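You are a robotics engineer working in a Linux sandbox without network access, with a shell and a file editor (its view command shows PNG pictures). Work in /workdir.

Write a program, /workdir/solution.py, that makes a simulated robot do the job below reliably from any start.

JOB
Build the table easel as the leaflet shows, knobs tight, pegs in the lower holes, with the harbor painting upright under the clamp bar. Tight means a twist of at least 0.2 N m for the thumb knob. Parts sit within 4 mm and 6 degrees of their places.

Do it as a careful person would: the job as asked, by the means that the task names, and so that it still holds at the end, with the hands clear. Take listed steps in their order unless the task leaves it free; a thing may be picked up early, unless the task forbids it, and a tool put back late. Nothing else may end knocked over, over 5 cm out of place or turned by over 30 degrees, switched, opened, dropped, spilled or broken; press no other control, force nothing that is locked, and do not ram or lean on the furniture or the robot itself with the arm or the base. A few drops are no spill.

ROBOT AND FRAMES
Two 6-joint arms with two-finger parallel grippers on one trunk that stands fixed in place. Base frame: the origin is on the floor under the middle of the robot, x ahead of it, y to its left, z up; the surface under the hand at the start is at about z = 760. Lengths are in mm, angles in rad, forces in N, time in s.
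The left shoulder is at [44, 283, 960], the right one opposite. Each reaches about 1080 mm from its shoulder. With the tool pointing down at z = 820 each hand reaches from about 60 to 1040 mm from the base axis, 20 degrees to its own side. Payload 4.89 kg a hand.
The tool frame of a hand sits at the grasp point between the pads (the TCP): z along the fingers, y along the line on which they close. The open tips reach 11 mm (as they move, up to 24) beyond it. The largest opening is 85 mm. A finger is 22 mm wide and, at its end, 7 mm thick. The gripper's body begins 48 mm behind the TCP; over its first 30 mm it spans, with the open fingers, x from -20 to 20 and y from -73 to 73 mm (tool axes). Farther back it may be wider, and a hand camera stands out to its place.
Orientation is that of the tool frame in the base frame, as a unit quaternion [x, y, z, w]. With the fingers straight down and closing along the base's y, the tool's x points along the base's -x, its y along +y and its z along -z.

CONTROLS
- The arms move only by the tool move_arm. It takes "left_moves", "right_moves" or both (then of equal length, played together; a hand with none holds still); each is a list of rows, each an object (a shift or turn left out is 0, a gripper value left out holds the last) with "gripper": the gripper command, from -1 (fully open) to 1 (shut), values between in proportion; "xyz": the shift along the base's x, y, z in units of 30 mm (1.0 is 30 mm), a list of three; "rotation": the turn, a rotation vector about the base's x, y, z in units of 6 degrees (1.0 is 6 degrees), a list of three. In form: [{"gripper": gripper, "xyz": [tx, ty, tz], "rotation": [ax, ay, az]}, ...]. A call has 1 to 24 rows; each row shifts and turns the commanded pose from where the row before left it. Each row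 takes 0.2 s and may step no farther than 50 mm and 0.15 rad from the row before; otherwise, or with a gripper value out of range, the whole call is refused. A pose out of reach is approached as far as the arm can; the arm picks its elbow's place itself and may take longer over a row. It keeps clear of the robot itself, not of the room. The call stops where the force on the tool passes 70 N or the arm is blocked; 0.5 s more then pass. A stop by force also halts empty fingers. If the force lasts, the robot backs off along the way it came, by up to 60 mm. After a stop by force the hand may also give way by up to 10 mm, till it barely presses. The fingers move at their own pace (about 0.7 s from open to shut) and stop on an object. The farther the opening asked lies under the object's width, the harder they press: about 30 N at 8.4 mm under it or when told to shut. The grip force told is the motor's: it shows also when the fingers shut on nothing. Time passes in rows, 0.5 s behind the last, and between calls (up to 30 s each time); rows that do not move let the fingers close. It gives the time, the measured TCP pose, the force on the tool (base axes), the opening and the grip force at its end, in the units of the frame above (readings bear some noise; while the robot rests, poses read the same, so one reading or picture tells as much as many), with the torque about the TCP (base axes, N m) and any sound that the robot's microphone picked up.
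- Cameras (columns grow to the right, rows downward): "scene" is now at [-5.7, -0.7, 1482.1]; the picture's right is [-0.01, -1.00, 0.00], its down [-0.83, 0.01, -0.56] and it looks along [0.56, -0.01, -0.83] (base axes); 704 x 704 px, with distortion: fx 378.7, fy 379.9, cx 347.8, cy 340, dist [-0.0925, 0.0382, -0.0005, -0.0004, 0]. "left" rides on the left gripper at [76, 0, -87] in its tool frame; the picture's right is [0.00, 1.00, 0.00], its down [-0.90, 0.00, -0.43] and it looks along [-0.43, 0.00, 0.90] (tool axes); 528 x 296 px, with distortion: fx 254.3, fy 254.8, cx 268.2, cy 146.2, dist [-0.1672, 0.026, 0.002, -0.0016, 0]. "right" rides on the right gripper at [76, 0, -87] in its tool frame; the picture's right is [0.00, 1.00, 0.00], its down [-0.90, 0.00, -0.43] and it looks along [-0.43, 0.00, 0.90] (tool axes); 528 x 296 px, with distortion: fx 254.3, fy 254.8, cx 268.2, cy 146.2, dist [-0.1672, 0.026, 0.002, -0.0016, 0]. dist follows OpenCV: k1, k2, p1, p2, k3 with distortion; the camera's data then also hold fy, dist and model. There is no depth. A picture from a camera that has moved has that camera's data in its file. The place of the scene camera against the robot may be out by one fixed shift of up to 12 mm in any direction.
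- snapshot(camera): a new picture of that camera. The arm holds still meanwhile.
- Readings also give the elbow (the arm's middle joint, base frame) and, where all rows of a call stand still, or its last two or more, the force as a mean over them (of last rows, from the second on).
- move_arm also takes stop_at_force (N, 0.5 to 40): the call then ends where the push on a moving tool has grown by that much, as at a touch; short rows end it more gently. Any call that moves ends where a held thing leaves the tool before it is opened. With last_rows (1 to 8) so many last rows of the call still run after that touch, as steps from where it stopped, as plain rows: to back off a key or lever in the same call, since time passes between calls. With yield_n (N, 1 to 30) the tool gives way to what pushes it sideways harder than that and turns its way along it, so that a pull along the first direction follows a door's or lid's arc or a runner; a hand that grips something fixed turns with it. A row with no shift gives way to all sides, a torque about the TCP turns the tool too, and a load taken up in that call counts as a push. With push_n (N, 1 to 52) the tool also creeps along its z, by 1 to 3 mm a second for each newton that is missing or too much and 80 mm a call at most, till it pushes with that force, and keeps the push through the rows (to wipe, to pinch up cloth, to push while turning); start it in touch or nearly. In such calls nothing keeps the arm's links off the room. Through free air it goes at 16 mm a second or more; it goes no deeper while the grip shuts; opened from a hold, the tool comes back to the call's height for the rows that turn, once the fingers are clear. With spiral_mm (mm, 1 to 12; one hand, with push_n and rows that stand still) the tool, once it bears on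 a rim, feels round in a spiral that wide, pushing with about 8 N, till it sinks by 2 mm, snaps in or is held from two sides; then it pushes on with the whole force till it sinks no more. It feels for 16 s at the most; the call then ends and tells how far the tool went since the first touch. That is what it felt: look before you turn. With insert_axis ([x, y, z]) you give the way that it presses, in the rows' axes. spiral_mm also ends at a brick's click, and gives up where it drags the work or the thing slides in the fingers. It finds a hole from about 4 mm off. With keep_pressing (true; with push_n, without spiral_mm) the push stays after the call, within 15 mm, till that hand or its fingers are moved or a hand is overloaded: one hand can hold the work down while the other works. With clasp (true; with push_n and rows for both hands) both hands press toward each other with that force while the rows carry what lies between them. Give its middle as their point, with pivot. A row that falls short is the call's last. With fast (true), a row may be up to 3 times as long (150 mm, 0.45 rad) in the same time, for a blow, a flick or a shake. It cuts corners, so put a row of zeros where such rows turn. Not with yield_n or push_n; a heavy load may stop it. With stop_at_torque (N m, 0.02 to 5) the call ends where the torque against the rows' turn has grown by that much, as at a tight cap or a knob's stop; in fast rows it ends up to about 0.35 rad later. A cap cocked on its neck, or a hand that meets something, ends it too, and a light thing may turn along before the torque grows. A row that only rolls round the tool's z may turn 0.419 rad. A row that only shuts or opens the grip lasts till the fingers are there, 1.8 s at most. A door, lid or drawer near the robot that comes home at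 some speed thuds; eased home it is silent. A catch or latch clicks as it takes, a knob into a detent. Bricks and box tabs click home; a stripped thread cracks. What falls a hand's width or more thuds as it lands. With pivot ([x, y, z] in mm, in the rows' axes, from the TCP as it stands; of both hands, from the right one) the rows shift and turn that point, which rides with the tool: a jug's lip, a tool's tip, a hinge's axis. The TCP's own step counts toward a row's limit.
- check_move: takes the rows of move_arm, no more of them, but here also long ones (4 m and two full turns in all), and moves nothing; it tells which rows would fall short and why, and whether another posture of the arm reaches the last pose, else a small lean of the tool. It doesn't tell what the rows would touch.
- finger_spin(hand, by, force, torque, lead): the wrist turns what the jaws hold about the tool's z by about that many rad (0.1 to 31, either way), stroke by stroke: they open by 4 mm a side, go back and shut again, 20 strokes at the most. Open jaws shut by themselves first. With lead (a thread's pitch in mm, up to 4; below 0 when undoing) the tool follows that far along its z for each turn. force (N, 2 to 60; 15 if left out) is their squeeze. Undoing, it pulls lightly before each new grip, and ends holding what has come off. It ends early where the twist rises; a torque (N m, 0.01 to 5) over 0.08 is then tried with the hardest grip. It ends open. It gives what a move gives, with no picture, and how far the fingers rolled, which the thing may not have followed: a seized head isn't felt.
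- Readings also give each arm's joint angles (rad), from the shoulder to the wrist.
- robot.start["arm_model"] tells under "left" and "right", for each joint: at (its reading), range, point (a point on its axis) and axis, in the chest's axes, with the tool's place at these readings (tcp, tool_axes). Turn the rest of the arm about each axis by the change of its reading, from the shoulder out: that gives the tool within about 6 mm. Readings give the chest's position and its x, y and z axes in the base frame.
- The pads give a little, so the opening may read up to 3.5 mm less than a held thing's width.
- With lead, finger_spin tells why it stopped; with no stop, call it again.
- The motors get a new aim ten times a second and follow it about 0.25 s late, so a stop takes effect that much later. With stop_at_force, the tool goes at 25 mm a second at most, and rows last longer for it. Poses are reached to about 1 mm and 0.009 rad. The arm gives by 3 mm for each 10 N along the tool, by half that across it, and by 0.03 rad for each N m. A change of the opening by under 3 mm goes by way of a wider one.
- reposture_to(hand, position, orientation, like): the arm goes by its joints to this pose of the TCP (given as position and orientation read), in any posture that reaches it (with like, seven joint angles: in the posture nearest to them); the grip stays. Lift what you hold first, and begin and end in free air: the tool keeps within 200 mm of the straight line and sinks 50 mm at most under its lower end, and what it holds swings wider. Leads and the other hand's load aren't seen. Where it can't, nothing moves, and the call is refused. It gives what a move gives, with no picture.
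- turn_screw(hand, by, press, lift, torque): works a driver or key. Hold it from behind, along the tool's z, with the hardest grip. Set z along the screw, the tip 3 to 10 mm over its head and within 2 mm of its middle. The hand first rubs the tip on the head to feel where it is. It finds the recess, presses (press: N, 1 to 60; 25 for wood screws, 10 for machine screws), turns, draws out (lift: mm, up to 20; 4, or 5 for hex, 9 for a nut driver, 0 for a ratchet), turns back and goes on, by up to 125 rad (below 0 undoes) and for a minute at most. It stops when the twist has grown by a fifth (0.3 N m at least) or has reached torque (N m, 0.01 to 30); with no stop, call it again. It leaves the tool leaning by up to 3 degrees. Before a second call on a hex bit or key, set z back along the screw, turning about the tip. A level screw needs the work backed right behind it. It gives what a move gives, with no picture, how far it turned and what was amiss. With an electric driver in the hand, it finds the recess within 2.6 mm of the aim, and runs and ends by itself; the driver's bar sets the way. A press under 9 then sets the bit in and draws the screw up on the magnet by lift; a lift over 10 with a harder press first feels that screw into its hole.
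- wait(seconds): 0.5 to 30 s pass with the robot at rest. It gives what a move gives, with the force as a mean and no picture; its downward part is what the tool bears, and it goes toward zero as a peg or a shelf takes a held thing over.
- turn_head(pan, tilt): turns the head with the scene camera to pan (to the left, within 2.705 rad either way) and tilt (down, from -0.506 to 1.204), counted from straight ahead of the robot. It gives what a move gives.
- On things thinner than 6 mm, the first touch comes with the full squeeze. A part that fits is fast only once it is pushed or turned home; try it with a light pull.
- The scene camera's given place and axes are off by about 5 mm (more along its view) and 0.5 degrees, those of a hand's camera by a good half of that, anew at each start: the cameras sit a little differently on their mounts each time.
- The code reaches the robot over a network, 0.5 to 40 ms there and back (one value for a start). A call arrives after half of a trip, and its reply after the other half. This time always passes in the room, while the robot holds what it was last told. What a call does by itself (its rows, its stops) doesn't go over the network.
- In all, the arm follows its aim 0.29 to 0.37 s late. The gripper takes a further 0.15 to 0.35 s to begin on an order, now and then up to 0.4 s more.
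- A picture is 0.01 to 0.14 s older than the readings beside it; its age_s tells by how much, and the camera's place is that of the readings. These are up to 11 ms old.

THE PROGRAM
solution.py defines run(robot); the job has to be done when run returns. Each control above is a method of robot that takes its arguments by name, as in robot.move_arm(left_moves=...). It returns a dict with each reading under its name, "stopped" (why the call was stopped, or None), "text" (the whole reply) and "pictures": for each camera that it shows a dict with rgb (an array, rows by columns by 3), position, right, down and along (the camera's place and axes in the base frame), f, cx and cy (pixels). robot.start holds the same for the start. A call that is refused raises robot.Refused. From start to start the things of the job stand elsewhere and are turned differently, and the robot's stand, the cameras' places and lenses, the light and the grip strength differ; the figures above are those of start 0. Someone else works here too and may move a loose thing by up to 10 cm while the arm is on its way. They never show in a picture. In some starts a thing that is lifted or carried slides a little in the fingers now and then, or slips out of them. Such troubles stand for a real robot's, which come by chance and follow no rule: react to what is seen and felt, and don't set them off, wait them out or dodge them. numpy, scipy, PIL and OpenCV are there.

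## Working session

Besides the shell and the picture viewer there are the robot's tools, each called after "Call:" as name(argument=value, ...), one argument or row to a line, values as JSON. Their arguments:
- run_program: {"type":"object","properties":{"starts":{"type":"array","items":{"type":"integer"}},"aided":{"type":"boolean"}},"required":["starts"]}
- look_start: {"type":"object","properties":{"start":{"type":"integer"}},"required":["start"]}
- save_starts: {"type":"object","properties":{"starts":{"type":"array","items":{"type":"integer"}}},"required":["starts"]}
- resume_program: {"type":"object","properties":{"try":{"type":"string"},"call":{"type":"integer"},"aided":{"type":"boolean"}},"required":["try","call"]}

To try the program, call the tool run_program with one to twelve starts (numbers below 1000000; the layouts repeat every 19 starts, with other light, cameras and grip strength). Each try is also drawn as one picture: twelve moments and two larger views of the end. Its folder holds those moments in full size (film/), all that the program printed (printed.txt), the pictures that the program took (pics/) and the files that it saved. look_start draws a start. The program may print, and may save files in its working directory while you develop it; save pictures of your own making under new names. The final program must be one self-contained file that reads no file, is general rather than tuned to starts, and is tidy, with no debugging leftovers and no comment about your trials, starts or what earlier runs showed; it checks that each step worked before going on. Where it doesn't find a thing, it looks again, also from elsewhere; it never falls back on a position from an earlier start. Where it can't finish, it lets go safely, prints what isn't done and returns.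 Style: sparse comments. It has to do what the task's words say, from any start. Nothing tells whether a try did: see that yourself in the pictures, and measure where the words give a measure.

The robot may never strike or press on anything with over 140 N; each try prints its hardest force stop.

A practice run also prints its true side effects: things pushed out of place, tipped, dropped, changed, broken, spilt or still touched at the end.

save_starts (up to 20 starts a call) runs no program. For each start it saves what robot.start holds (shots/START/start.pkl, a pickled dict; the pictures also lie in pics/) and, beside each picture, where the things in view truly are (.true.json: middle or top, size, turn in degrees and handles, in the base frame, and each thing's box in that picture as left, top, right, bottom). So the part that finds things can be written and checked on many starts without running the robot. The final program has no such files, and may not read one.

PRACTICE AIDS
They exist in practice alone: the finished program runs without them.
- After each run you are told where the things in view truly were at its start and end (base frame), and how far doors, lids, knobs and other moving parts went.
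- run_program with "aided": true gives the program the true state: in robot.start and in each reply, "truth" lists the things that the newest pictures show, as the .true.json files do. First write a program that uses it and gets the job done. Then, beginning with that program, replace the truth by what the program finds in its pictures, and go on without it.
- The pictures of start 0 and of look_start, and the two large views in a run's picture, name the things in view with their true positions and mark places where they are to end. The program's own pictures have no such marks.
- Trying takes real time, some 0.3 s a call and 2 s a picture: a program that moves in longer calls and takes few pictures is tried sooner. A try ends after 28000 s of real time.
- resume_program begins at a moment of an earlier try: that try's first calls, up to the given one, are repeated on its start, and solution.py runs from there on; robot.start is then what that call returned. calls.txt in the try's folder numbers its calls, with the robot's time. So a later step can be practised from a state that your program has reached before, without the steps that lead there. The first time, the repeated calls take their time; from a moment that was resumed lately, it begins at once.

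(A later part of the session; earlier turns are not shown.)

Call:
run_program(
  starts=[69,70,71,72,73,74,75,76,77,78,79,80],
)

```text
start 69: the program ran to its end; ended at 2190 s after 958 calls; force stops 0; side effects: none; picture: runs/022_start69/film.png
truly, at the start (base frame, mm): easel base middle [745.0, -3.0, 779.0], turned -90.0 degrees; socket rail middle [815.0, 319.0, 796.0], turned -92.0 degrees; easel post middle [635.0, 325.0, 783.0], turned -92.0 degrees; stop peg middle [671.0, -364.0, 775.0], turned -90.0 degrees; easel post middle [689.0, 323.0, 783.0], turned -92.0 degrees; stop peg middle [671.0, -414.0, 775.0], turned -90.0 degrees; easel ledge middle [749.0, 321.0, 787.0], turned -92.0 degrees; harbor painting middle [786.0, -250.0, 782.0], turned -90.0 degrees; clamp bar middle [692.0, -250.0, 780.0], turned -90.0 degrees; top rail middle [586.0, -351.0, 774.0], turned -87.0 degrees; thumb knob middle [746.0, -357.0, 778.0], turned -88.0 degrees; thumb knob middle [616.0, -129.0, 770.0], turned -163.0 degrees; easel post board middle [727.0, 322.0, 768.0], turned -92.0 degrees; easel knob board middle [728.0, -300.0, 770.0], turned -90.0 degrees; easel leaflet middle [972.0, 0.0, 895.0], turned -90.0 degrees
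truly, at the end (base frame, mm): easel base middle [746.0, -4.0, 779.0], turned -89.0 degrees; socket rail middle [746.0, -4.0, 808.0], turned -89.0 degrees; easel post middle [769.0, 41.0, 912.0], turned 1.0 degrees; stop peg middle [752.0, 41.0, 860.0], turned -81.0 degrees; easel post middle [770.0, -49.0, 912.0], turned 1.0 degrees; stop peg middle [754.0, -49.0, 860.0], turned -81.0 degrees; easel ledge middle [755.0, -4.0, 878.0], turned -89.0 degrees; harbor painting middle [764.0, -4.0, 933.0], turned -89.0 degrees; clamp bar middle [780.0, -3.0, 986.0], turned -89.0 degrees; top rail middle [794.0, -3.0, 1026.0], turned 91.0 degrees; thumb knob middle [744.0, 101.0, 802.0], turned 17.0 degrees; thumb knob middle [747.0, -109.0, 802.0], turned 179.0 degrees; easel post board middle [727.0, 322.0, 768.0], turned -92.0 degrees; easel knob board middle [728.0, -300.0, 770.0], turned -90.0 degrees
truly, parts that move: watercolour set lid turns from 0 (shut) to 184 (open) degrees: -0 at the start, -0 to -0 on the way, -0 at the end
Trying again: the ledge slipped out of the fingers.
The easel is built.

start 70: the program ran to its end; ended at 1853 s after 797 calls; force stops 0; side effects: none; picture: runs/022_start70/film.png
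truly, at the start (base frame, mm): easel base middle [739.0, 91.0, 779.0], turned -92.0 degrees; socket rail middle [805.0, 414.0, 796.0], turned -90.0 degrees; easel post middle [604.0, 443.0, 780.0], turned 79.0 degrees; stop peg middle [671.0, -264.0, 775.0], turned -90.0 degrees; easel post middle [678.0, 413.0, 783.0], turned -90.0 degrees; stop peg middle [671.0, -314.0, 775.0], turned -90.0 degrees; easel ledge middle [738.0, 414.0, 787.0], turned -90.0 degrees; harbor painting middle [786.0, -150.0, 782.0], turned -90.0 degrees; clamp bar middle [692.0, -150.0, 780.0], turned -90.0 degrees; top rail middle [633.0, -150.0, 787.0], turned -90.0 degrees; thumb knob middle [769.0, -376.0, 770.0], turned -175.0 degrees; thumb knob middle [779.0, -276.0, 778.0], turned -136.0 degrees; easel knob board middle [728.0, -200.0, 770.0], turned -90.0 degrees; easel post board middle [716.0, 414.0, 768.0], turned -90.0 degrees; easel leaflet middle [972.0, 100.0, 895.0], turned -90.0 degrees
truly, at the end (base frame, mm): easel base middle [739.0, 92.0, 779.0], turned -92.0 degrees; socket rail middle [739.0, 92.0, 808.0], turned -92.0 degrees; easel post middle [764.0, 136.0, 912.0], turned -1.0 degrees; stop peg middle [745.0, 47.0, 860.0], turned -93.0 degrees; easel post middle [761.0, 47.0, 912.0], turned -1.0 degrees; stop peg middle [747.0, 137.0, 860.0], turned -81.0 degrees; easel ledge middle [747.0, 91.0, 879.0], turned -92.0 degrees; harbor painting middle [755.0, 91.0, 933.0], turned -92.0 degrees; clamp bar middle [773.0, 91.0, 985.0], turned -92.0 degrees; top rail middle [787.0, 91.0, 1026.0], turned -92.0 degrees; thumb knob middle [736.0, -13.0, 802.0], turned -74.0 degrees; thumb knob middle [742.0, 197.0, 802.0], turned -179.0 degrees; easel post board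 middle [716.0, 414.0, 768.0], turned -90.0 degrees
truly, parts that move: watercolour set lid turns from 0 (shut) to 184 (open) degrees: -0 at the start, -0 to -0 on the way, -0 at the end
The easel is built.

start 71: the program ran to its end; ended at 1753 s after 788 calls; force stops 0; side effects: none; picture: runs/022_start71/film.png
truly, at the start (base frame, mm): easel base middle [722.0, 106.0, 779.0], turned -89.0 degrees; socket rail middle [828.0, 491.0, 796.0], turned 94.0 degrees; easel post middle [630.0, 426.0, 783.0], turned -86.0 degrees; stop peg middle [671.0, -264.0, 775.0], turned -90.0 degrees; easel post middle [684.0, 429.0, 783.0], turned -86.0 degrees; stop peg middle [671.0, -314.0, 775.0], turned -90.0 degrees; easel ledge middle [743.0, 433.0, 787.0], turned -86.0 degrees; harbor painting middle [786.0, -150.0, 782.0], turned -90.0 degrees; clamp bar middle [839.0, -386.0, 772.0], turned -22.0 degrees; top rail middle [593.0, -207.0, 775.0], turned -94.0 degrees; thumb knob middle [676.0, -102.0, 778.0], turned 154.0 degrees; thumb knob middle [803.0, -298.0, 778.0], turned -172.0 degrees; easel knob board middle [728.0, -200.0, 770.0], turned -90.0 degrees; easel post board middle [721.0, 431.0, 768.0], turned -86.0 degrees
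truly, at the end (base frame, mm): easel base middle [722.0, 107.0, 779.0], turned -90.0 degrees; socket rail middle [721.0, 106.0, 808.0], turned -90.0 degrees; easel post middle [744.0, 151.0, 912.0], turned 1.0 degrees; stop peg middle [728.0, 151.0, 860.0], turned -84.0 degrees; easel post middle [745.0, 61.0, 912.0], turned 1.0 degrees; stop peg middle [729.0, 62.0, 860.0], turned -92.0 degrees; easel ledge middle [730.0, 107.0, 879.0], turned -90.0 degrees; harbor painting middle [738.0, 105.0, 933.0], turned -90.0 degrees; clamp bar middle [755.0, 107.0, 985.0], turned -90.0 degrees; top rail middle [770.0, 107.0, 1026.0], turned -90.0 degrees; thumb knob middle [721.0, 212.0, 802.0], turned 72.0 degrees; thumb knob middle [722.0, 2.0, 802.0], turned 171.0 degrees; easel post board middle [721.0, 431.0, 768.0], turned -86.0 degrees
truly, parts that move: watercolour set lid turns from 0 (shut) to 184 (open) degrees: -0 at the start, -0 to -0 on the way, -0 at the end
The easel is built.

start 72: the program ran to its end; ended at 1826 s after 820 calls; force stops 0; side effects: none; picture: runs/022_start72/film.png
truly, at the start (base frame, mm): easel base middle [723.0, 49.0, 779.0], turned -5.0 degrees; socket rail middle [807.0, 363.0, 796.0], turned -91.0 degrees; easel post middle [632.0, 314.0, 781.0], turned 90.0 degrees; stop peg middle [671.0, -314.0, 775.0], turned -90.0 degrees; easel post middle [579.0, 302.0, 767.0], turned -91.0 degrees; stop peg middle [671.0, -364.0, 775.0], turned -90.0 degrees; easel ledge middle [740.0, 364.0, 787.0], turned -91.0 degrees; harbor painting middle [786.0, -200.0, 782.0], turned -90.0 degrees; clamp bar middle [692.0, -200.0, 780.0], turned -90.0 degrees; top rail middle [633.0, -200.0, 787.0],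 turned -90.0 degrees; thumb knob middle [794.0, -439.0, 770.0], turned 140.0 degrees; thumb knob middle [626.0, -427.0, 770.0], turned -111.0 degrees; easel post board middle [718.0, 364.0, 768.0], turned -91.0 degrees; easel knob board middle [728.0, -250.0, 770.0], turned -90.0 degrees; easel leaflet middle [972.0, 50.0, 895.0], turned -90.0 degrees
truly, at the end (base frame, mm): easel base middle [709.0, 50.0, 779.0], turned -91.0 degrees; socket rail middle [710.0, 51.0, 808.0], turned -90.0 degrees; easel post middle [733.0, 5.0, 912.0], turned -1.0 degrees; stop peg middle [717.0, 6.0, 860.0], turned -93.0 degrees; easel post middle [734.0, 95.0, 912.0], turned -1.0 degrees; stop peg middle [717.0, 95.0, 860.0], turned -89.0 degrees; easel ledge middle [718.0, 50.0, 879.0], turned -91.0 degrees; harbor painting middle [726.0, 51.0, 933.0], turned -91.0 degrees; clamp bar middle [744.0, 50.0, 985.0], turned -91.0 degrees; top rail middle [758.0, 49.0, 1026.0], turned -91.0 degrees; thumb knob middle [708.0, -55.0, 802.0], turned 65.0 degrees; thumb knob middle [710.0, 155.0, 802.0], turned 173.0 degrees; easel post board middle [718.0, 364.0, 768.0], turned -91.0 degrees; easel knob board middle [728.0, -250.0, 770.0], turned -90.0 degrees
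truly, parts that move: watercolour set lid turns from 0 (shut) to 184 (open) degrees: -0 at the start, -0 to -0 on the way, -0 at the end
The easel is built.

start 73: the program ran to its end; ended at 2390 s after 1061 calls; force stops 0; side effects: none; picture: runs/022_start73/film.png
truly, at the start (base frame, mm): easel base middle [749.0, 11.0, 779.0], turned -89.0 degrees; socket rail middle [816.0, 300.0, 796.0], turned -90.0 degrees; easel post middle [601.0, 302.0, 772.0], turned 87.0 degrees; stop peg middle [671.0, -364.0, 775.0], turned -90.0 degrees; easel post middle [690.0, 300.0, 783.0], turned -90.0 degrees; stop peg middle [671.0, -414.0, 775.0], turned -90.0 degrees; easel ledge middle [750.0, 300.0, 787.0], turned -90.0 degrees; harbor painting middle [786.0, -250.0, 782.0], turned -90.0 degrees; clamp bar middle [647.0, -258.0, 775.0], turned -21.0 degrees; top rail middle [809.0, -475.0, 772.0], turned 12.0 degrees; thumb knob middle [583.0, -350.0, 773.0], turned -87.0 degrees; thumb knob middle [617.0, -114.0, 770.0], turned 27.0 degrees; easel knob board middle [728.0, -300.0, 770.0], turned -90.0 degrees; easel post board middle [728.0, 300.0, 768.0], turned -90.0 degrees
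truly, at the end (base frame, mm): easel base middle [748.0, 14.0, 779.0], turned -89.0 degrees; socket rail middle [749.0, 14.0, 808.0], turned -89.0 degrees; easel post middle [772.0, 59.0, 912.0], turned 0.0 degrees; stop peg middle [757.0, -31.0, 860.0], turned -102.0 degrees; easel post middle [773.0, -31.0, 912.0], turned 0.0 degrees; stop peg middle [756.0, 59.0, 860.0], turned -86.0 degrees; easel ledge middle [758.0, 15.0, 878.0], turned -89.0 degrees; harbor painting middle [767.0, 13.0, 933.0], turned -89.0 degrees; clamp bar middle [784.0, 15.0, 986.0], turned -89.0 degrees; top rail middle [798.0, 14.0, 1026.0], turned 91.0 degrees; thumb knob middle [750.0, -91.0, 802.0], turned 177.0 degrees; thumb knob middle [747.0, 119.0, 802.0], turned 3.0 degrees; easel post board middle [728.0, 300.0, 768.0], turned -90.0 degrees; easel knob board middle [728.0, -300.0, 770.0], turned -90.0 degrees
truly, parts that move: watercolour set lid turns from 0 (shut) to 184 (open) degrees: -0 at the start, -0 to -0 on the way, -0 at the end
Trying again: the socket rail slipped out of the fingers.
Trying again: the socket rail slipped out of the fingers.
Trying again: the left hand did not arrive (stopped in row 1 (left hand): the held thing left the tool; the commanded pose is now the measured one).
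Trying again: the knob slipped out of the fingers.
The easel is built.

start 74: the program ran to its end; ended at 1774 s after 785 calls; force stops 0; side effects: none; picture: runs/022_start74/film.png
truly, at the start (base frame, mm): easel base middle [750.0, 66.0, 779.0], turned -90.0 degrees; socket rail middle [812.0, 377.0, 796.0], turned -87.0 degrees; easel post middle [606.0, 227.0, 772.0], turned -76.0 degrees; stop peg middle [671.0, -314.0, 775.0], turned -90.0 degrees; easel post middle [685.0, 371.0, 783.0], turned -87.0 degrees; stop peg middle [671.0, -364.0, 775.0], turned -90.0 degrees; easel ledge middle [745.0, 374.0, 787.0], turned -87.0 degrees; harbor painting middle [786.0, -200.0, 782.0], turned -90.0 degrees; clamp bar middle [775.0, -451.0, 767.0], turned 173.0 degrees; top rail middle [603.0, -175.0, 778.0], turned 104.0 degrees; thumb knob middle [595.0, -287.0, 770.0], turned -129.0 degrees; thumb knob middle [650.0, -446.0, 770.0], turned 159.0 degrees; easel knob board middle [728.0, -250.0, 770.0], turned -90.0 degrees; empty half pan middle [945.0, -435.0, 767.0], turned -108.0 degrees; watercolour set lid middle [984.0, -325.0, 779.0], turned to -0.0 degrees (shut 0.0, open 184.0); white paint tube middle [943.0, -515.0, 764.0], turned -85.0 degrees
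truly, at the end (base frame, mm): easel base middle [750.0, 66.0, 779.0], turned -90.0 degrees; socket rail middle [751.0, 66.0, 808.0], turned -90.0 degrees; easel post middle [774.0, 111.0, 912.0], turned 0.0 degrees; stop peg middle [758.0, 111.0, 860.0], turned -87.0 degrees; easel post middle [775.0, 21.0, 912.0], turned 0.0 degrees; stop peg middle [758.0, 21.0, 860.0], turned -91.0 degrees; easel ledge middle [759.0, 66.0, 879.0], turned -90.0 degrees; harbor painting middle [767.0, 66.0, 933.0], turned -90.0 degrees; clamp bar middle [785.0, 66.0, 985.0], turned -90.0 degrees; top rail middle [800.0, 67.0, 1026.0], turned 90.0 degrees; thumb knob middle [750.0, 171.0, 802.0], turned -174.0 degrees; thumb knob middle [751.0, -39.0, 802.0], turned 158.0 degrees; easel post board middle [723.0, 373.0, 768.0], turned -87.0 degrees; easel knob board middle [728.0, -250.0, 770.0], turned -90.0 degrees
truly, parts that move: watercolour set lid turns from 0 (shut) to 184 (open) degrees: -0 at the start, -0 to -0 on the way, -0 at the end
The easel is built.

start 75: the program ran to its end; ended at 1948 s after 916 calls; force stops 0; side effects: none; picture: runs/022_start75/film.png
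truly, at the start (base frame, mm): easel base middle [661.0, -57.0, 779.0], turned 98.0 degrees; socket rail middle [766.0, 250.0, 796.0], turned -90.0 degrees; easel post middle [564.0, 220.0, 779.0], turned -74.0 degrees; stop peg middle [621.0, -414.0, 775.0], turned -90.0 degrees; easel post middle [640.0, 250.0, 783.0], turned -90.0 degrees; stop peg middle [621.0, -464.0, 775.0], turned -90.0 degrees; easel ledge middle [700.0, 250.0, 787.0], turned -90.0 degrees; harbor painting middle [736.0, -300.0, 782.0], turned -90.0 degrees; clamp bar middle [642.0, -300.0, 780.0], turned -90.0 degrees; top rail middle [570.0, -341.0, 785.0], turned -92.0 degrees; thumb knob middle [693.0, -532.0, 770.0], turned 152.0 degrees; thumb knob middle [566.0, -455.0, 778.0], turned 167.0 degrees; easel knob board middle [678.0, -350.0, 770.0], turned -90.0 degrees; watercolour set lid middle [935.0, -425.0, 779.0], turned to -0.0 degrees (shut 0.0, open 184.0); empty half pan middle [895.0, -535.0, 767.0], turned -108.0 degrees; easel post board middle [678.0, 250.0, 768.0], turned -90.0 degrees
truly, at the end (base frame, mm): easel base middle [659.0, -48.0, 779.0], turned -91.0 degrees; socket rail middle [659.0, -48.0, 808.0], turned -91.0 degrees; easel post middle [683.0, -4.0, 912.0], turned -1.0 degrees; stop peg middle [666.0, -93.0, 860.0], turned -98.0 degrees; easel post middle [682.0, -94.0, 912.0], turned -1.0 degrees; stop peg middle [666.0, -3.0, 860.0], turned -96.0 degrees; easel ledge middle [668.0, -49.0, 878.0], turned -91.0 degrees; harbor painting middle [677.0, -47.0, 933.0], turned -90.0 degrees; clamp bar middle [694.0, -49.0, 986.0], turned -91.0 degrees; top rail middle [707.0, -50.0, 1026.0], turned 89.0 degrees; thumb knob middle [658.0, -153.0,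 802.0], turned -16.0 degrees; thumb knob middle [660.0, 57.0, 802.0], turned -29.0 degrees; easel knob board middle [678.0, -350.0, 770.0], turned -90.0 degrees; easel post board middle [678.0, 250.0, 768.0], turned -90.0 degrees
truly, parts that move: watercolour set lid turns from 0 (shut) to 184 (open) degrees: -0 at the start, -0 to -0 on the way, -0 at the end
Trying again: the peg slipped out of the fingers.
The easel is built.

start 76: the program ran to its end; ended at 1723 s after 800 calls; force stops 0; side effects: none; picture: runs/022_start76/film.png
truly, at the start (base frame, mm): easel base middle [660.0, -2.0, 779.0], turned -81.0 degrees; socket rail middle [752.0, 318.0, 796.0], turned -92.0 degrees; easel post middle [572.0, 324.0, 783.0], turned -92.0 degrees; stop peg middle [621.0, -364.0, 775.0], turned -90.0 degrees; easel post middle [625.0, 322.0, 783.0], turned -92.0 degrees; stop peg middle [621.0, -414.0, 775.0], turned -90.0 degrees; easel ledge middle [685.0, 320.0, 787.0], turned -92.0 degrees; harbor painting middle [736.0, -250.0, 782.0], turned -90.0 degrees; clamp bar middle [642.0, -250.0, 780.0], turned -90.0 degrees; top rail middle [583.0, -250.0, 787.0], turned -90.0 degrees; thumb knob middle [724.0, -518.0, 770.0], turned 167.0 degrees; thumb knob middle [644.0, -480.0, 770.0], turned -20.0 degrees; easel knob board middle [678.0, -300.0, 770.0], turned -90.0 degrees; easel post board middle [663.0, 321.0, 768.0], turned -92.0 degrees; easel leaflet middle [922.0, 0.0, 895.0], turned -90.0 degrees; empty half pan middle [895.0, -485.0, 767.0], turned -108.0 degrees
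truly, at the end (base frame, mm): easel base middle [658.0, -4.0, 779.0], turned -81.0 degrees; socket rail middle [659.0, -3.0, 808.0], turned -81.0 degrees; easel post middle [675.0, 46.0, 912.0], turned 10.0 degrees; stop peg middle [674.0, -46.0, 860.0], turned -80.0 degrees; easel post middle [690.0, -43.0, 912.0], turned 10.0 degrees; stop peg middle [658.0, 43.0, 860.0], turned -71.0 degrees; easel ledge middle [667.0, -2.0, 879.0], turned -81.0 degrees; harbor painting middle [676.0, 0.0, 933.0], turned -81.0 degrees; clamp bar middle [693.0, 3.0, 986.0], turned -81.0 degrees; top rail middle [707.0, 6.0, 1026.0], turned 99.0 degrees; thumb knob middle [641.0, 100.0, 802.0], turned -153.0 degrees; thumb knob middle [675.0, -107.0, 802.0], turned -17.0 degrees; easel post board middle [663.0, 321.0, 768.0], turned -92.0 degrees; easel knob board middle [678.0, -300.0, 770.0], turned -90.0 degrees
truly, parts that move: watercolour set lid turns from 0 (shut) to 184 (open) degrees: -0 at the start, -0 to -0 on the way, -0 at the end
The easel is built.

start 77: the program ran to its end; ended at 1823 s after 816 calls; force stops 0; side effects: none; picture: runs/022_start77/film.png
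truly, at the start (base frame, mm): easel base middle [714.0, 34.0, 779.0], turned 177.0 degrees; socket rail middle [815.0, 341.0, 796.0], turned -90.0 degrees; easel post middle [594.0, 268.0, 771.0], turned 93.0 degrees; stop peg middle [671.0, -314.0, 775.0], turned -90.0 degrees; easel post middle [688.0, 341.0, 783.0], turned -90.0 degrees; stop peg middle [671.0, -364.0, 775.0], turned -90.0 degrees; easel ledge middle [748.0, 341.0, 787.0], turned -90.0 degrees; harbor painting middle [786.0, -200.0, 782.0], turned -90.0 degrees; clamp bar middle [692.0, -200.0, 780.0], turned -90.0 degrees; top rail middle [633.0, -200.0, 787.0], turned -90.0 degrees; thumb knob middle [615.0, -442.0, 770.0], turned -152.0 degrees; thumb knob middle [773.0, -314.0, 778.0], turned 6.0 degrees; easel knob board middle [728.0, -250.0, 770.0], turned -90.0 degrees; easel post board middle [726.0, 341.0, 768.0], turned -90.0 degrees
truly, at the end (base frame, mm): easel base middle [710.0, 49.0, 779.0], turned -90.0 degrees; socket rail middle [709.0, 49.0, 808.0], turned -90.0 degrees; easel post middle [733.0, 93.0, 912.0], turned 0.0 degrees; stop peg middle [717.0, 3.0, 860.0], turned -96.0 degrees; easel post middle [733.0, 3.0, 912.0], turned 0.0 degrees; stop peg middle [716.0, 93.0, 860.0], turned -82.0 degrees; easel ledge middle [718.0, 48.0, 879.0], turned -90.0 degrees; harbor painting middle [726.0, 47.0, 933.0], turned -90.0 degrees; clamp bar middle [744.0, 48.0, 986.0], turned -90.0 degrees; top rail middle [758.0, 48.0, 1026.0], turned -90.0 degrees; thumb knob middle [710.0, 154.0, 802.0], turned -122.0 degrees; thumb knob middle [709.0, -56.0, 802.0], turned 95.0 degrees; easel post board middle [726.0, 341.0, 768.0], turned -90.0 degrees; easel knob board middle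 [728.0, -250.0, 770.0], turned -90.0 degrees
truly, parts that move: watercolour set lid turns from 0 (shut) to 184 (open) degrees: -0 at the start, -0 to -0 on the way, -0 at the end
The easel is built.

start 78: the program ran to its end; ended at 1677 s after 763 calls; force stops 0; side effects: none; picture: runs/022_start78/film.png
truly, at the start (base frame, mm): easel base middle [755.0, 50.0, 779.0], turned -90.0 degrees; socket rail middle [816.0, 350.0, 796.0], turned -90.0 degrees; easel post middle [594.0, 272.0, 767.0], turned -87.0 degrees; stop peg middle [671.0, -314.0, 775.0], turned -90.0 degrees; easel post middle [690.0, 350.0, 783.0], turned -90.0 degrees; stop peg middle [671.0, -364.0, 775.0], turned -90.0 degrees; easel ledge middle [750.0, 350.0, 787.0], turned -90.0 degrees; harbor painting middle [786.0, -200.0, 782.0], turned -90.0 degrees; clamp bar middle [692.0, -200.0, 780.0], turned -90.0 degrees; top rail middle [596.0, -289.0, 776.0], turned 97.0 degrees; thumb knob middle [838.0, -308.0, 778.0], turned 41.0 degrees; thumb knob middle [743.0, -383.0, 778.0], turned 135.0 degrees; easel knob board middle [728.0, -250.0, 770.0], turned -90.0 degrees; easel post board middle [728.0, 350.0, 768.0], turned -90.0 degrees
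truly, at the end (base frame, mm): easel base middle [754.0, 49.0, 779.0], turned -90.0 degrees; socket rail middle [755.0, 49.0, 808.0], turned -90.0 degrees; easel post middle [779.0, 94.0, 912.0], turned 0.0 degrees; stop peg middle [763.0, 4.0, 860.0], turned -90.0 degrees; easel post middle [779.0, 4.0, 912.0], turned 0.0 degrees; stop peg middle [763.0, 94.0, 860.0], turned -89.0 degrees; easel ledge middle [764.0, 48.0, 879.0], turned -90.0 degrees; harbor painting middle [772.0, 48.0, 933.0], turned -90.0 degrees; clamp bar middle [789.0, 50.0, 985.0], turned -90.0 degrees; top rail middle [803.0, 49.0, 1027.0], turned 90.0 degrees; thumb knob middle [754.0, 154.0, 802.0], turned 80.0 degrees; thumb knob middle [754.0, -56.0, 802.0], turned 131.0 degrees; easel post board middle [728.0, 350.0, 768.0], turned -90.0 degrees; easel knob board middle [728.0, -250.0, 770.0], turned -90.0 degrees
truly, parts that move: watercolour set lid turns from 0 (shut) to 184 (open) degrees: -0 at the start, -0 to -0 on the way, -0 at the end
The easel is built.

start 79: the program ran to its end; ended at 1660 s after 754 calls; force stops 0; side effects: none; picture: runs/022_start79/film.png
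truly, at the start (base frame, mm): easel base middle [667.0, 13.0, 779.0], turned -90.0 degrees; socket rail middle [746.0, 327.0, 796.0], turned -92.0 degrees; easel post middle [566.0, 332.0, 783.0], turned -92.0 degrees; stop peg middle [621.0, -364.0, 775.0], turned -90.0 degrees; easel post middle [620.0, 331.0, 783.0], turned -92.0 degrees; stop peg middle [621.0, -414.0, 775.0], turned -90.0 degrees; easel ledge middle [680.0, 329.0, 787.0], turned -92.0 degrees; harbor painting middle [736.0, -250.0, 782.0], turned -90.0 degrees; clamp bar middle [642.0, -250.0, 780.0], turned -90.0 degrees; top rail middle [583.0, -250.0, 787.0], turned -90.0 degrees; thumb knob middle [763.0, -527.0, 770.0], turned 125.0 degrees; thumb knob middle [657.0, -522.0, 770.0], turned 89.0 degrees; easel post board middle [658.0, 330.0, 768.0], turned -92.0 degrees; easel knob board middle [678.0, -300.0, 770.0], turned -90.0 degrees; easel leaflet middle [922.0, 0.0, 895.0], turned -90.0 degrees; watercolour set lid middle [934.0, -375.0, 779.0], turned to -0.0 degrees (shut 0.0, open 184.0)
truly, at the end (base frame, mm): easel base middle [666.0, 11.0, 779.0], turned -90.0 degrees; socket rail middle [667.0, 10.0, 808.0], turned -90.0 degrees; easel post middle [690.0, 55.0, 912.0], turned 0.0 degrees; stop peg middle [674.0, -35.0, 860.0], turned -98.0 degrees; easel post middle [690.0, -35.0, 912.0], turned 0.0 degrees; stop peg middle [674.0, 55.0, 860.0], turned -83.0 degrees; easel ledge middle [676.0, 10.0, 878.0], turned -90.0 degrees; harbor painting middle [685.0, 10.0, 933.0], turned -90.0 degrees; clamp bar middle [701.0, 10.0, 986.0], turned -90.0 degrees; top rail middle [715.0, 9.0, 1026.0], turned -90.0 degrees; thumb knob middle [666.0, -94.0, 802.0], turned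 131.0 degrees; thumb knob middle [666.0, 116.0, 802.0], turned 120.0 degrees; easel post board middle [658.0, 330.0, 768.0], turned -92.0 degrees; easel knob board middle [678.0, -300.0, 770.0], turned -90.0 degrees
truly, parts that move: watercolour set lid turns from 0 (shut) to 184 (open) degrees: -0 at the start, -0 to -0 on the way, -0 at the end
The easel is built.

start 80: the program ran to its end; ended at 1725 s after 766 calls; force stops 0; side effects: none; picture: runs/022_start80/film.png
truly, at the start (base frame, mm): easel base middle [733.0, 52.0, 779.0], turned -92.0 degrees; socket rail middle [816.0, 350.0, 796.0], turned -90.0 degrees; easel post middle [602.0, 420.0, 773.0], turned -99.0 degrees; stop peg middle [671.0, -314.0, 775.0], turned -90.0 degrees; easel post middle [690.0, 350.0, 783.0], turned -90.0 degrees; stop peg middle [671.0, -364.0, 775.0], turned -90.0 degrees; easel ledge middle [750.0, 350.0, 787.0], turned -90.0 degrees; harbor painting middle [786.0, -200.0, 782.0], turned -90.0 degrees; clamp bar middle [692.0, -200.0, 780.0], turned -90.0 degrees; top rail middle [642.0, -178.0, 783.0], turned 85.0 degrees; thumb knob middle [593.0, -353.0, 770.0], turned 141.0 degrees; thumb knob middle [767.0, -479.0, 770.0], turned 144.0 degrees; easel knob board middle [728.0, -250.0, 770.0], turned -90.0 degrees; easel post board middle [728.0, 350.0, 768.0], turned -90.0 degrees; watercolour set lid middle [984.0, -325.0, 779.0], turned to -0.0 degrees (shut 0.0, open 184.0); empty half pan middle [945.0, -435.0, 767.0], turned -108.0 degrees
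truly, at the end (base frame, mm): easel base middle [734.0, 52.0, 779.0], turned -92.0 degrees; socket rail middle [734.0, 52.0, 808.0], turned -92.0 degrees; easel post middle [759.0, 95.0, 912.0], turned -3.0 degrees; stop peg middle [740.0, 6.0, 860.0], turned -95.0 degrees; easel post middle [757.0, 5.0, 912.0], turned -3.0 degrees; stop peg middle [743.0, 96.0, 860.0], turned -90.0 degrees; easel ledge middle [743.0, 50.0, 879.0], turned -92.0 degrees; harbor painting middle [751.0, 49.0, 933.0], turned -92.0 degrees; clamp bar middle [769.0, 49.0, 986.0], turned -92.0 degrees; top rail middle [783.0, 48.0, 1026.0], turned 88.0 degrees; thumb knob middle [737.0, 157.0, 802.0], turned 154.0 degrees; thumb knob middle [730.0, -53.0, 802.0], turned 147.0 degrees; easel post board middle [728.0, 350.0, 768.0], turned -90.0 degrees; easel knob board middle [728.0, -250.0, 770.0], turned -90.0 degrees
truly, parts that move: watercolour set lid turns from 0 (shut) to 184 (open) degrees: -0 at the start, -0 to -0 on the way, -0 at the end
The easel is built.
```

```bash
cd /workdir && python dev/ends.py 022 && cat dev/ends.py && cat /tmp/knob2.log | cut -c1-260
```

```text
import sys,glob,re
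import numpy as np
from PIL import Image, ImageDraw
ims=[]
for d in sorted(sum((glob.glob('runs/%s_start*'%a) for a in sys.argv[1:]),[])):
    fs=sorted(glob.glob(d+'/pics/*.png'),key=lambda f:int(re.findall(r'(\d+)_',f.split('/')[-1])[0]))
    a=np.asarray(Image.open(fs[-1]).convert('RGB'),float)[::-1,::-1]
    a=255*np.clip(a/np.percentile(a,99),0,1)**.8
    im=Image.fromarray(a.astype('uint8')); ImageDraw.Draw(im).text((5,5),d[5:],fill=(255,255,0)); ims.append(im)
W=3; out=Image.new('RGB',(528*W,296*((len(ims)+W-1)//W)))
for i,im in enumerate(ims): out.paste(im,(528*(i%W),296*(i//W)))
out.save('/tmp/ends.png')
4 1 1 knob ok [ 727. -206.  784.] base [-27. 239.   2.] pluck set_down:knob [] 21s
8 1 2 knob ok [806.  24. 804.] base [-93.   5.  24.] set_down:knob [] 12s
20 4 1 knob ok [694. -62. 790.] base [116. -35.  11.] pluck set_down:knob hand_over [] 40s
32 6 1 knob ok [602. 366. 779.] base [-265. -103.   -1.] pluck set_down:knob [] 19s
72 11 2 knob ok [765. -93. 771.] base [143.  60.  -8.] pluck set_down:knob [] 64s
80 12 1 knob ok [704.  -6. 791.] base [  2. -41.  11.] set_down:knob [] 72s
92 13 1 knob ok [774.  -1. 791.] base [92. 38. 11.] pluck set_down:knob hand_over [] 175s
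96 13 1 knob ok [770.  14. 793.] base [76. 33. 13.] pluck set_down:knob hand_over set_down:knob [] 63s
112 14 1 knob ok [762. 166. 791.] base [-58.  40.  11.] pluck set_down:knob set_down:knob [] 65s
136 16 2 knob ok [788. -43. 791.] base [54. 38. 11.] pluck set_down:knob [] 26s
152 17 2 knob ok [ 724. -218.  778.] base [284. -29.  -0.] pluck set_down:knob hand_over [] 17s
156 18 1 knob ok [ 599. -348.  780.] base [-279.   99.   -0.] pluck set_down:knob [] 24s
168 0 1 knob ok [703. -66. 796.] base [70. 33. 16.] pluck set_down:knob hand_over [] 29s
180 0 2 knob FAIL [910. 513. 773.] base [-470.  327.   -6.]  ['the knob cannot be grasped where it lies.'] 75s
200 3 1 knob ok [754. 152. 773.] base [-139.   87.   -6.] pluck set_down:knob hand_over [] 40s
228 5 2 knob ok [ 747. -105.  777.] base [146.  36.  -2.] pluck set_down:knob hand_over [] 30s
248 9 1 knob ok [672. -91. 771.] base [158. -51.  -8.] set_down:knob [] 10s
256 9 2 knob ok [ 727. -194.  791.] base [255.  14.  12.] set_down:knob [] 15s
268 10 2 knob ok [ 627. -100.  783.] base [201. -25.   3.] pluck set_down:knob [] 22s
284 15 2 knob ok [867.  17. 781.] base [146. -19.   1.] pluck set_down:knob hand_over [] 24s
Counter({('knob', 'ok'): 72, ('knob', 'FAIL'): 1})
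```

View /tmp/ends.png

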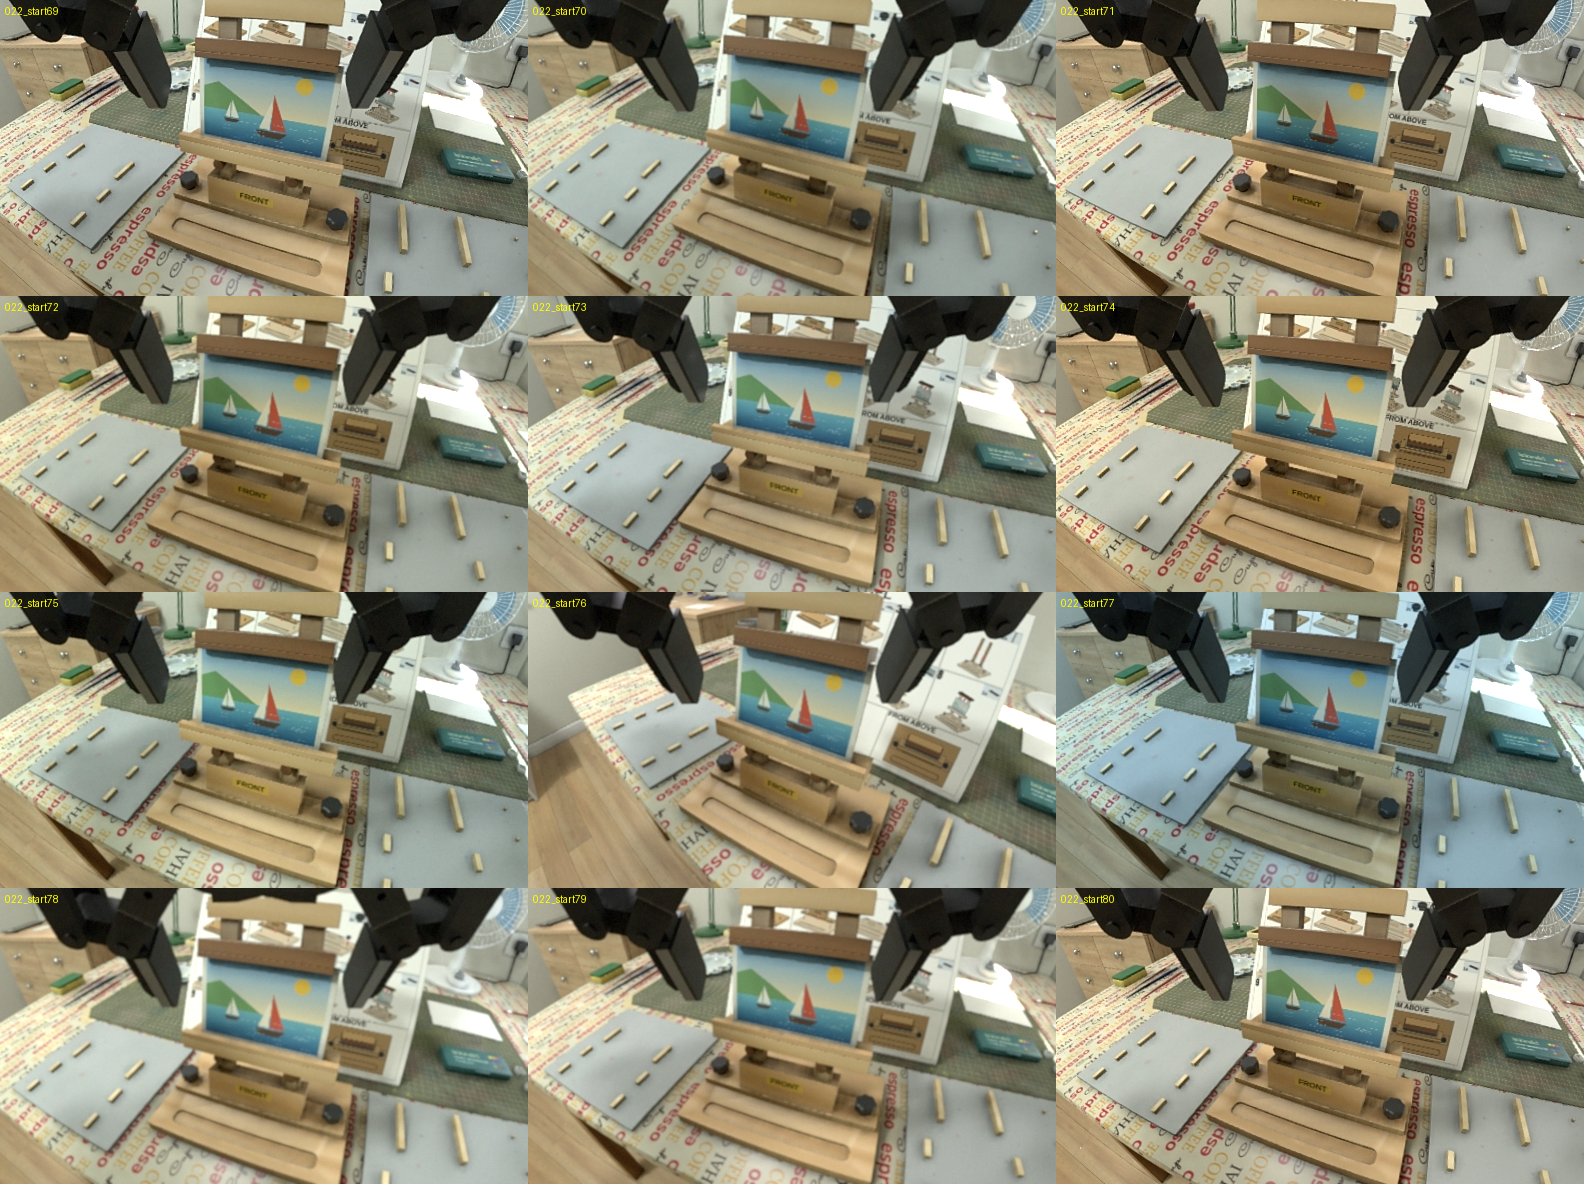

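```bash
cd /workdir && ls runs/022_start69 && grep -c finger_spin runs/022_start*/calls.txt | tr '\n' ' '; grep finger_spin runs/022_start69/calls.txt | cut -c1-400; export OMP_NUM_THREADS=1; (nohup sh -c "nice -n 19 python dev/t_rescue.py /tmp/f_rest.pkl '[::2]' /tmp/bad_rest5.pkl > /tmp/rest5.log 2>&1; nice -n 19 python dev/t_rescue.py /tmp/f_peg.pkl '[::6]' /tmp/bad_peg5.pkl > /tmp/peg5.log 2>&1" >/dev/null 2>&1 &)
```

```text
calls.txt
film
film.png
pics
printed.txt
solution.py
runs/022_start69/calls.txt:6 runs/022_start70/calls.txt:6 runs/022_start71/calls.txt:6 runs/022_start72/calls.txt:6 runs/022_start73/calls.txt:6 runs/022_start74/calls.txt:6 runs/022_start75/calls.txt:6 runs/022_start76/calls.txt:6 runs/022_start77/calls.txt:6 runs/022_start78/calls.txt:6 runs/022_start79/calls.txt:6 runs/022_start80/calls.txt:6 163 380.3 s finger_spin
164 445.4 s finger_spin
165 482.4 s finger_spin
279 769.0 s finger_spin
280 834.5 s finger_spin
281 870.1 s finger_spin
```

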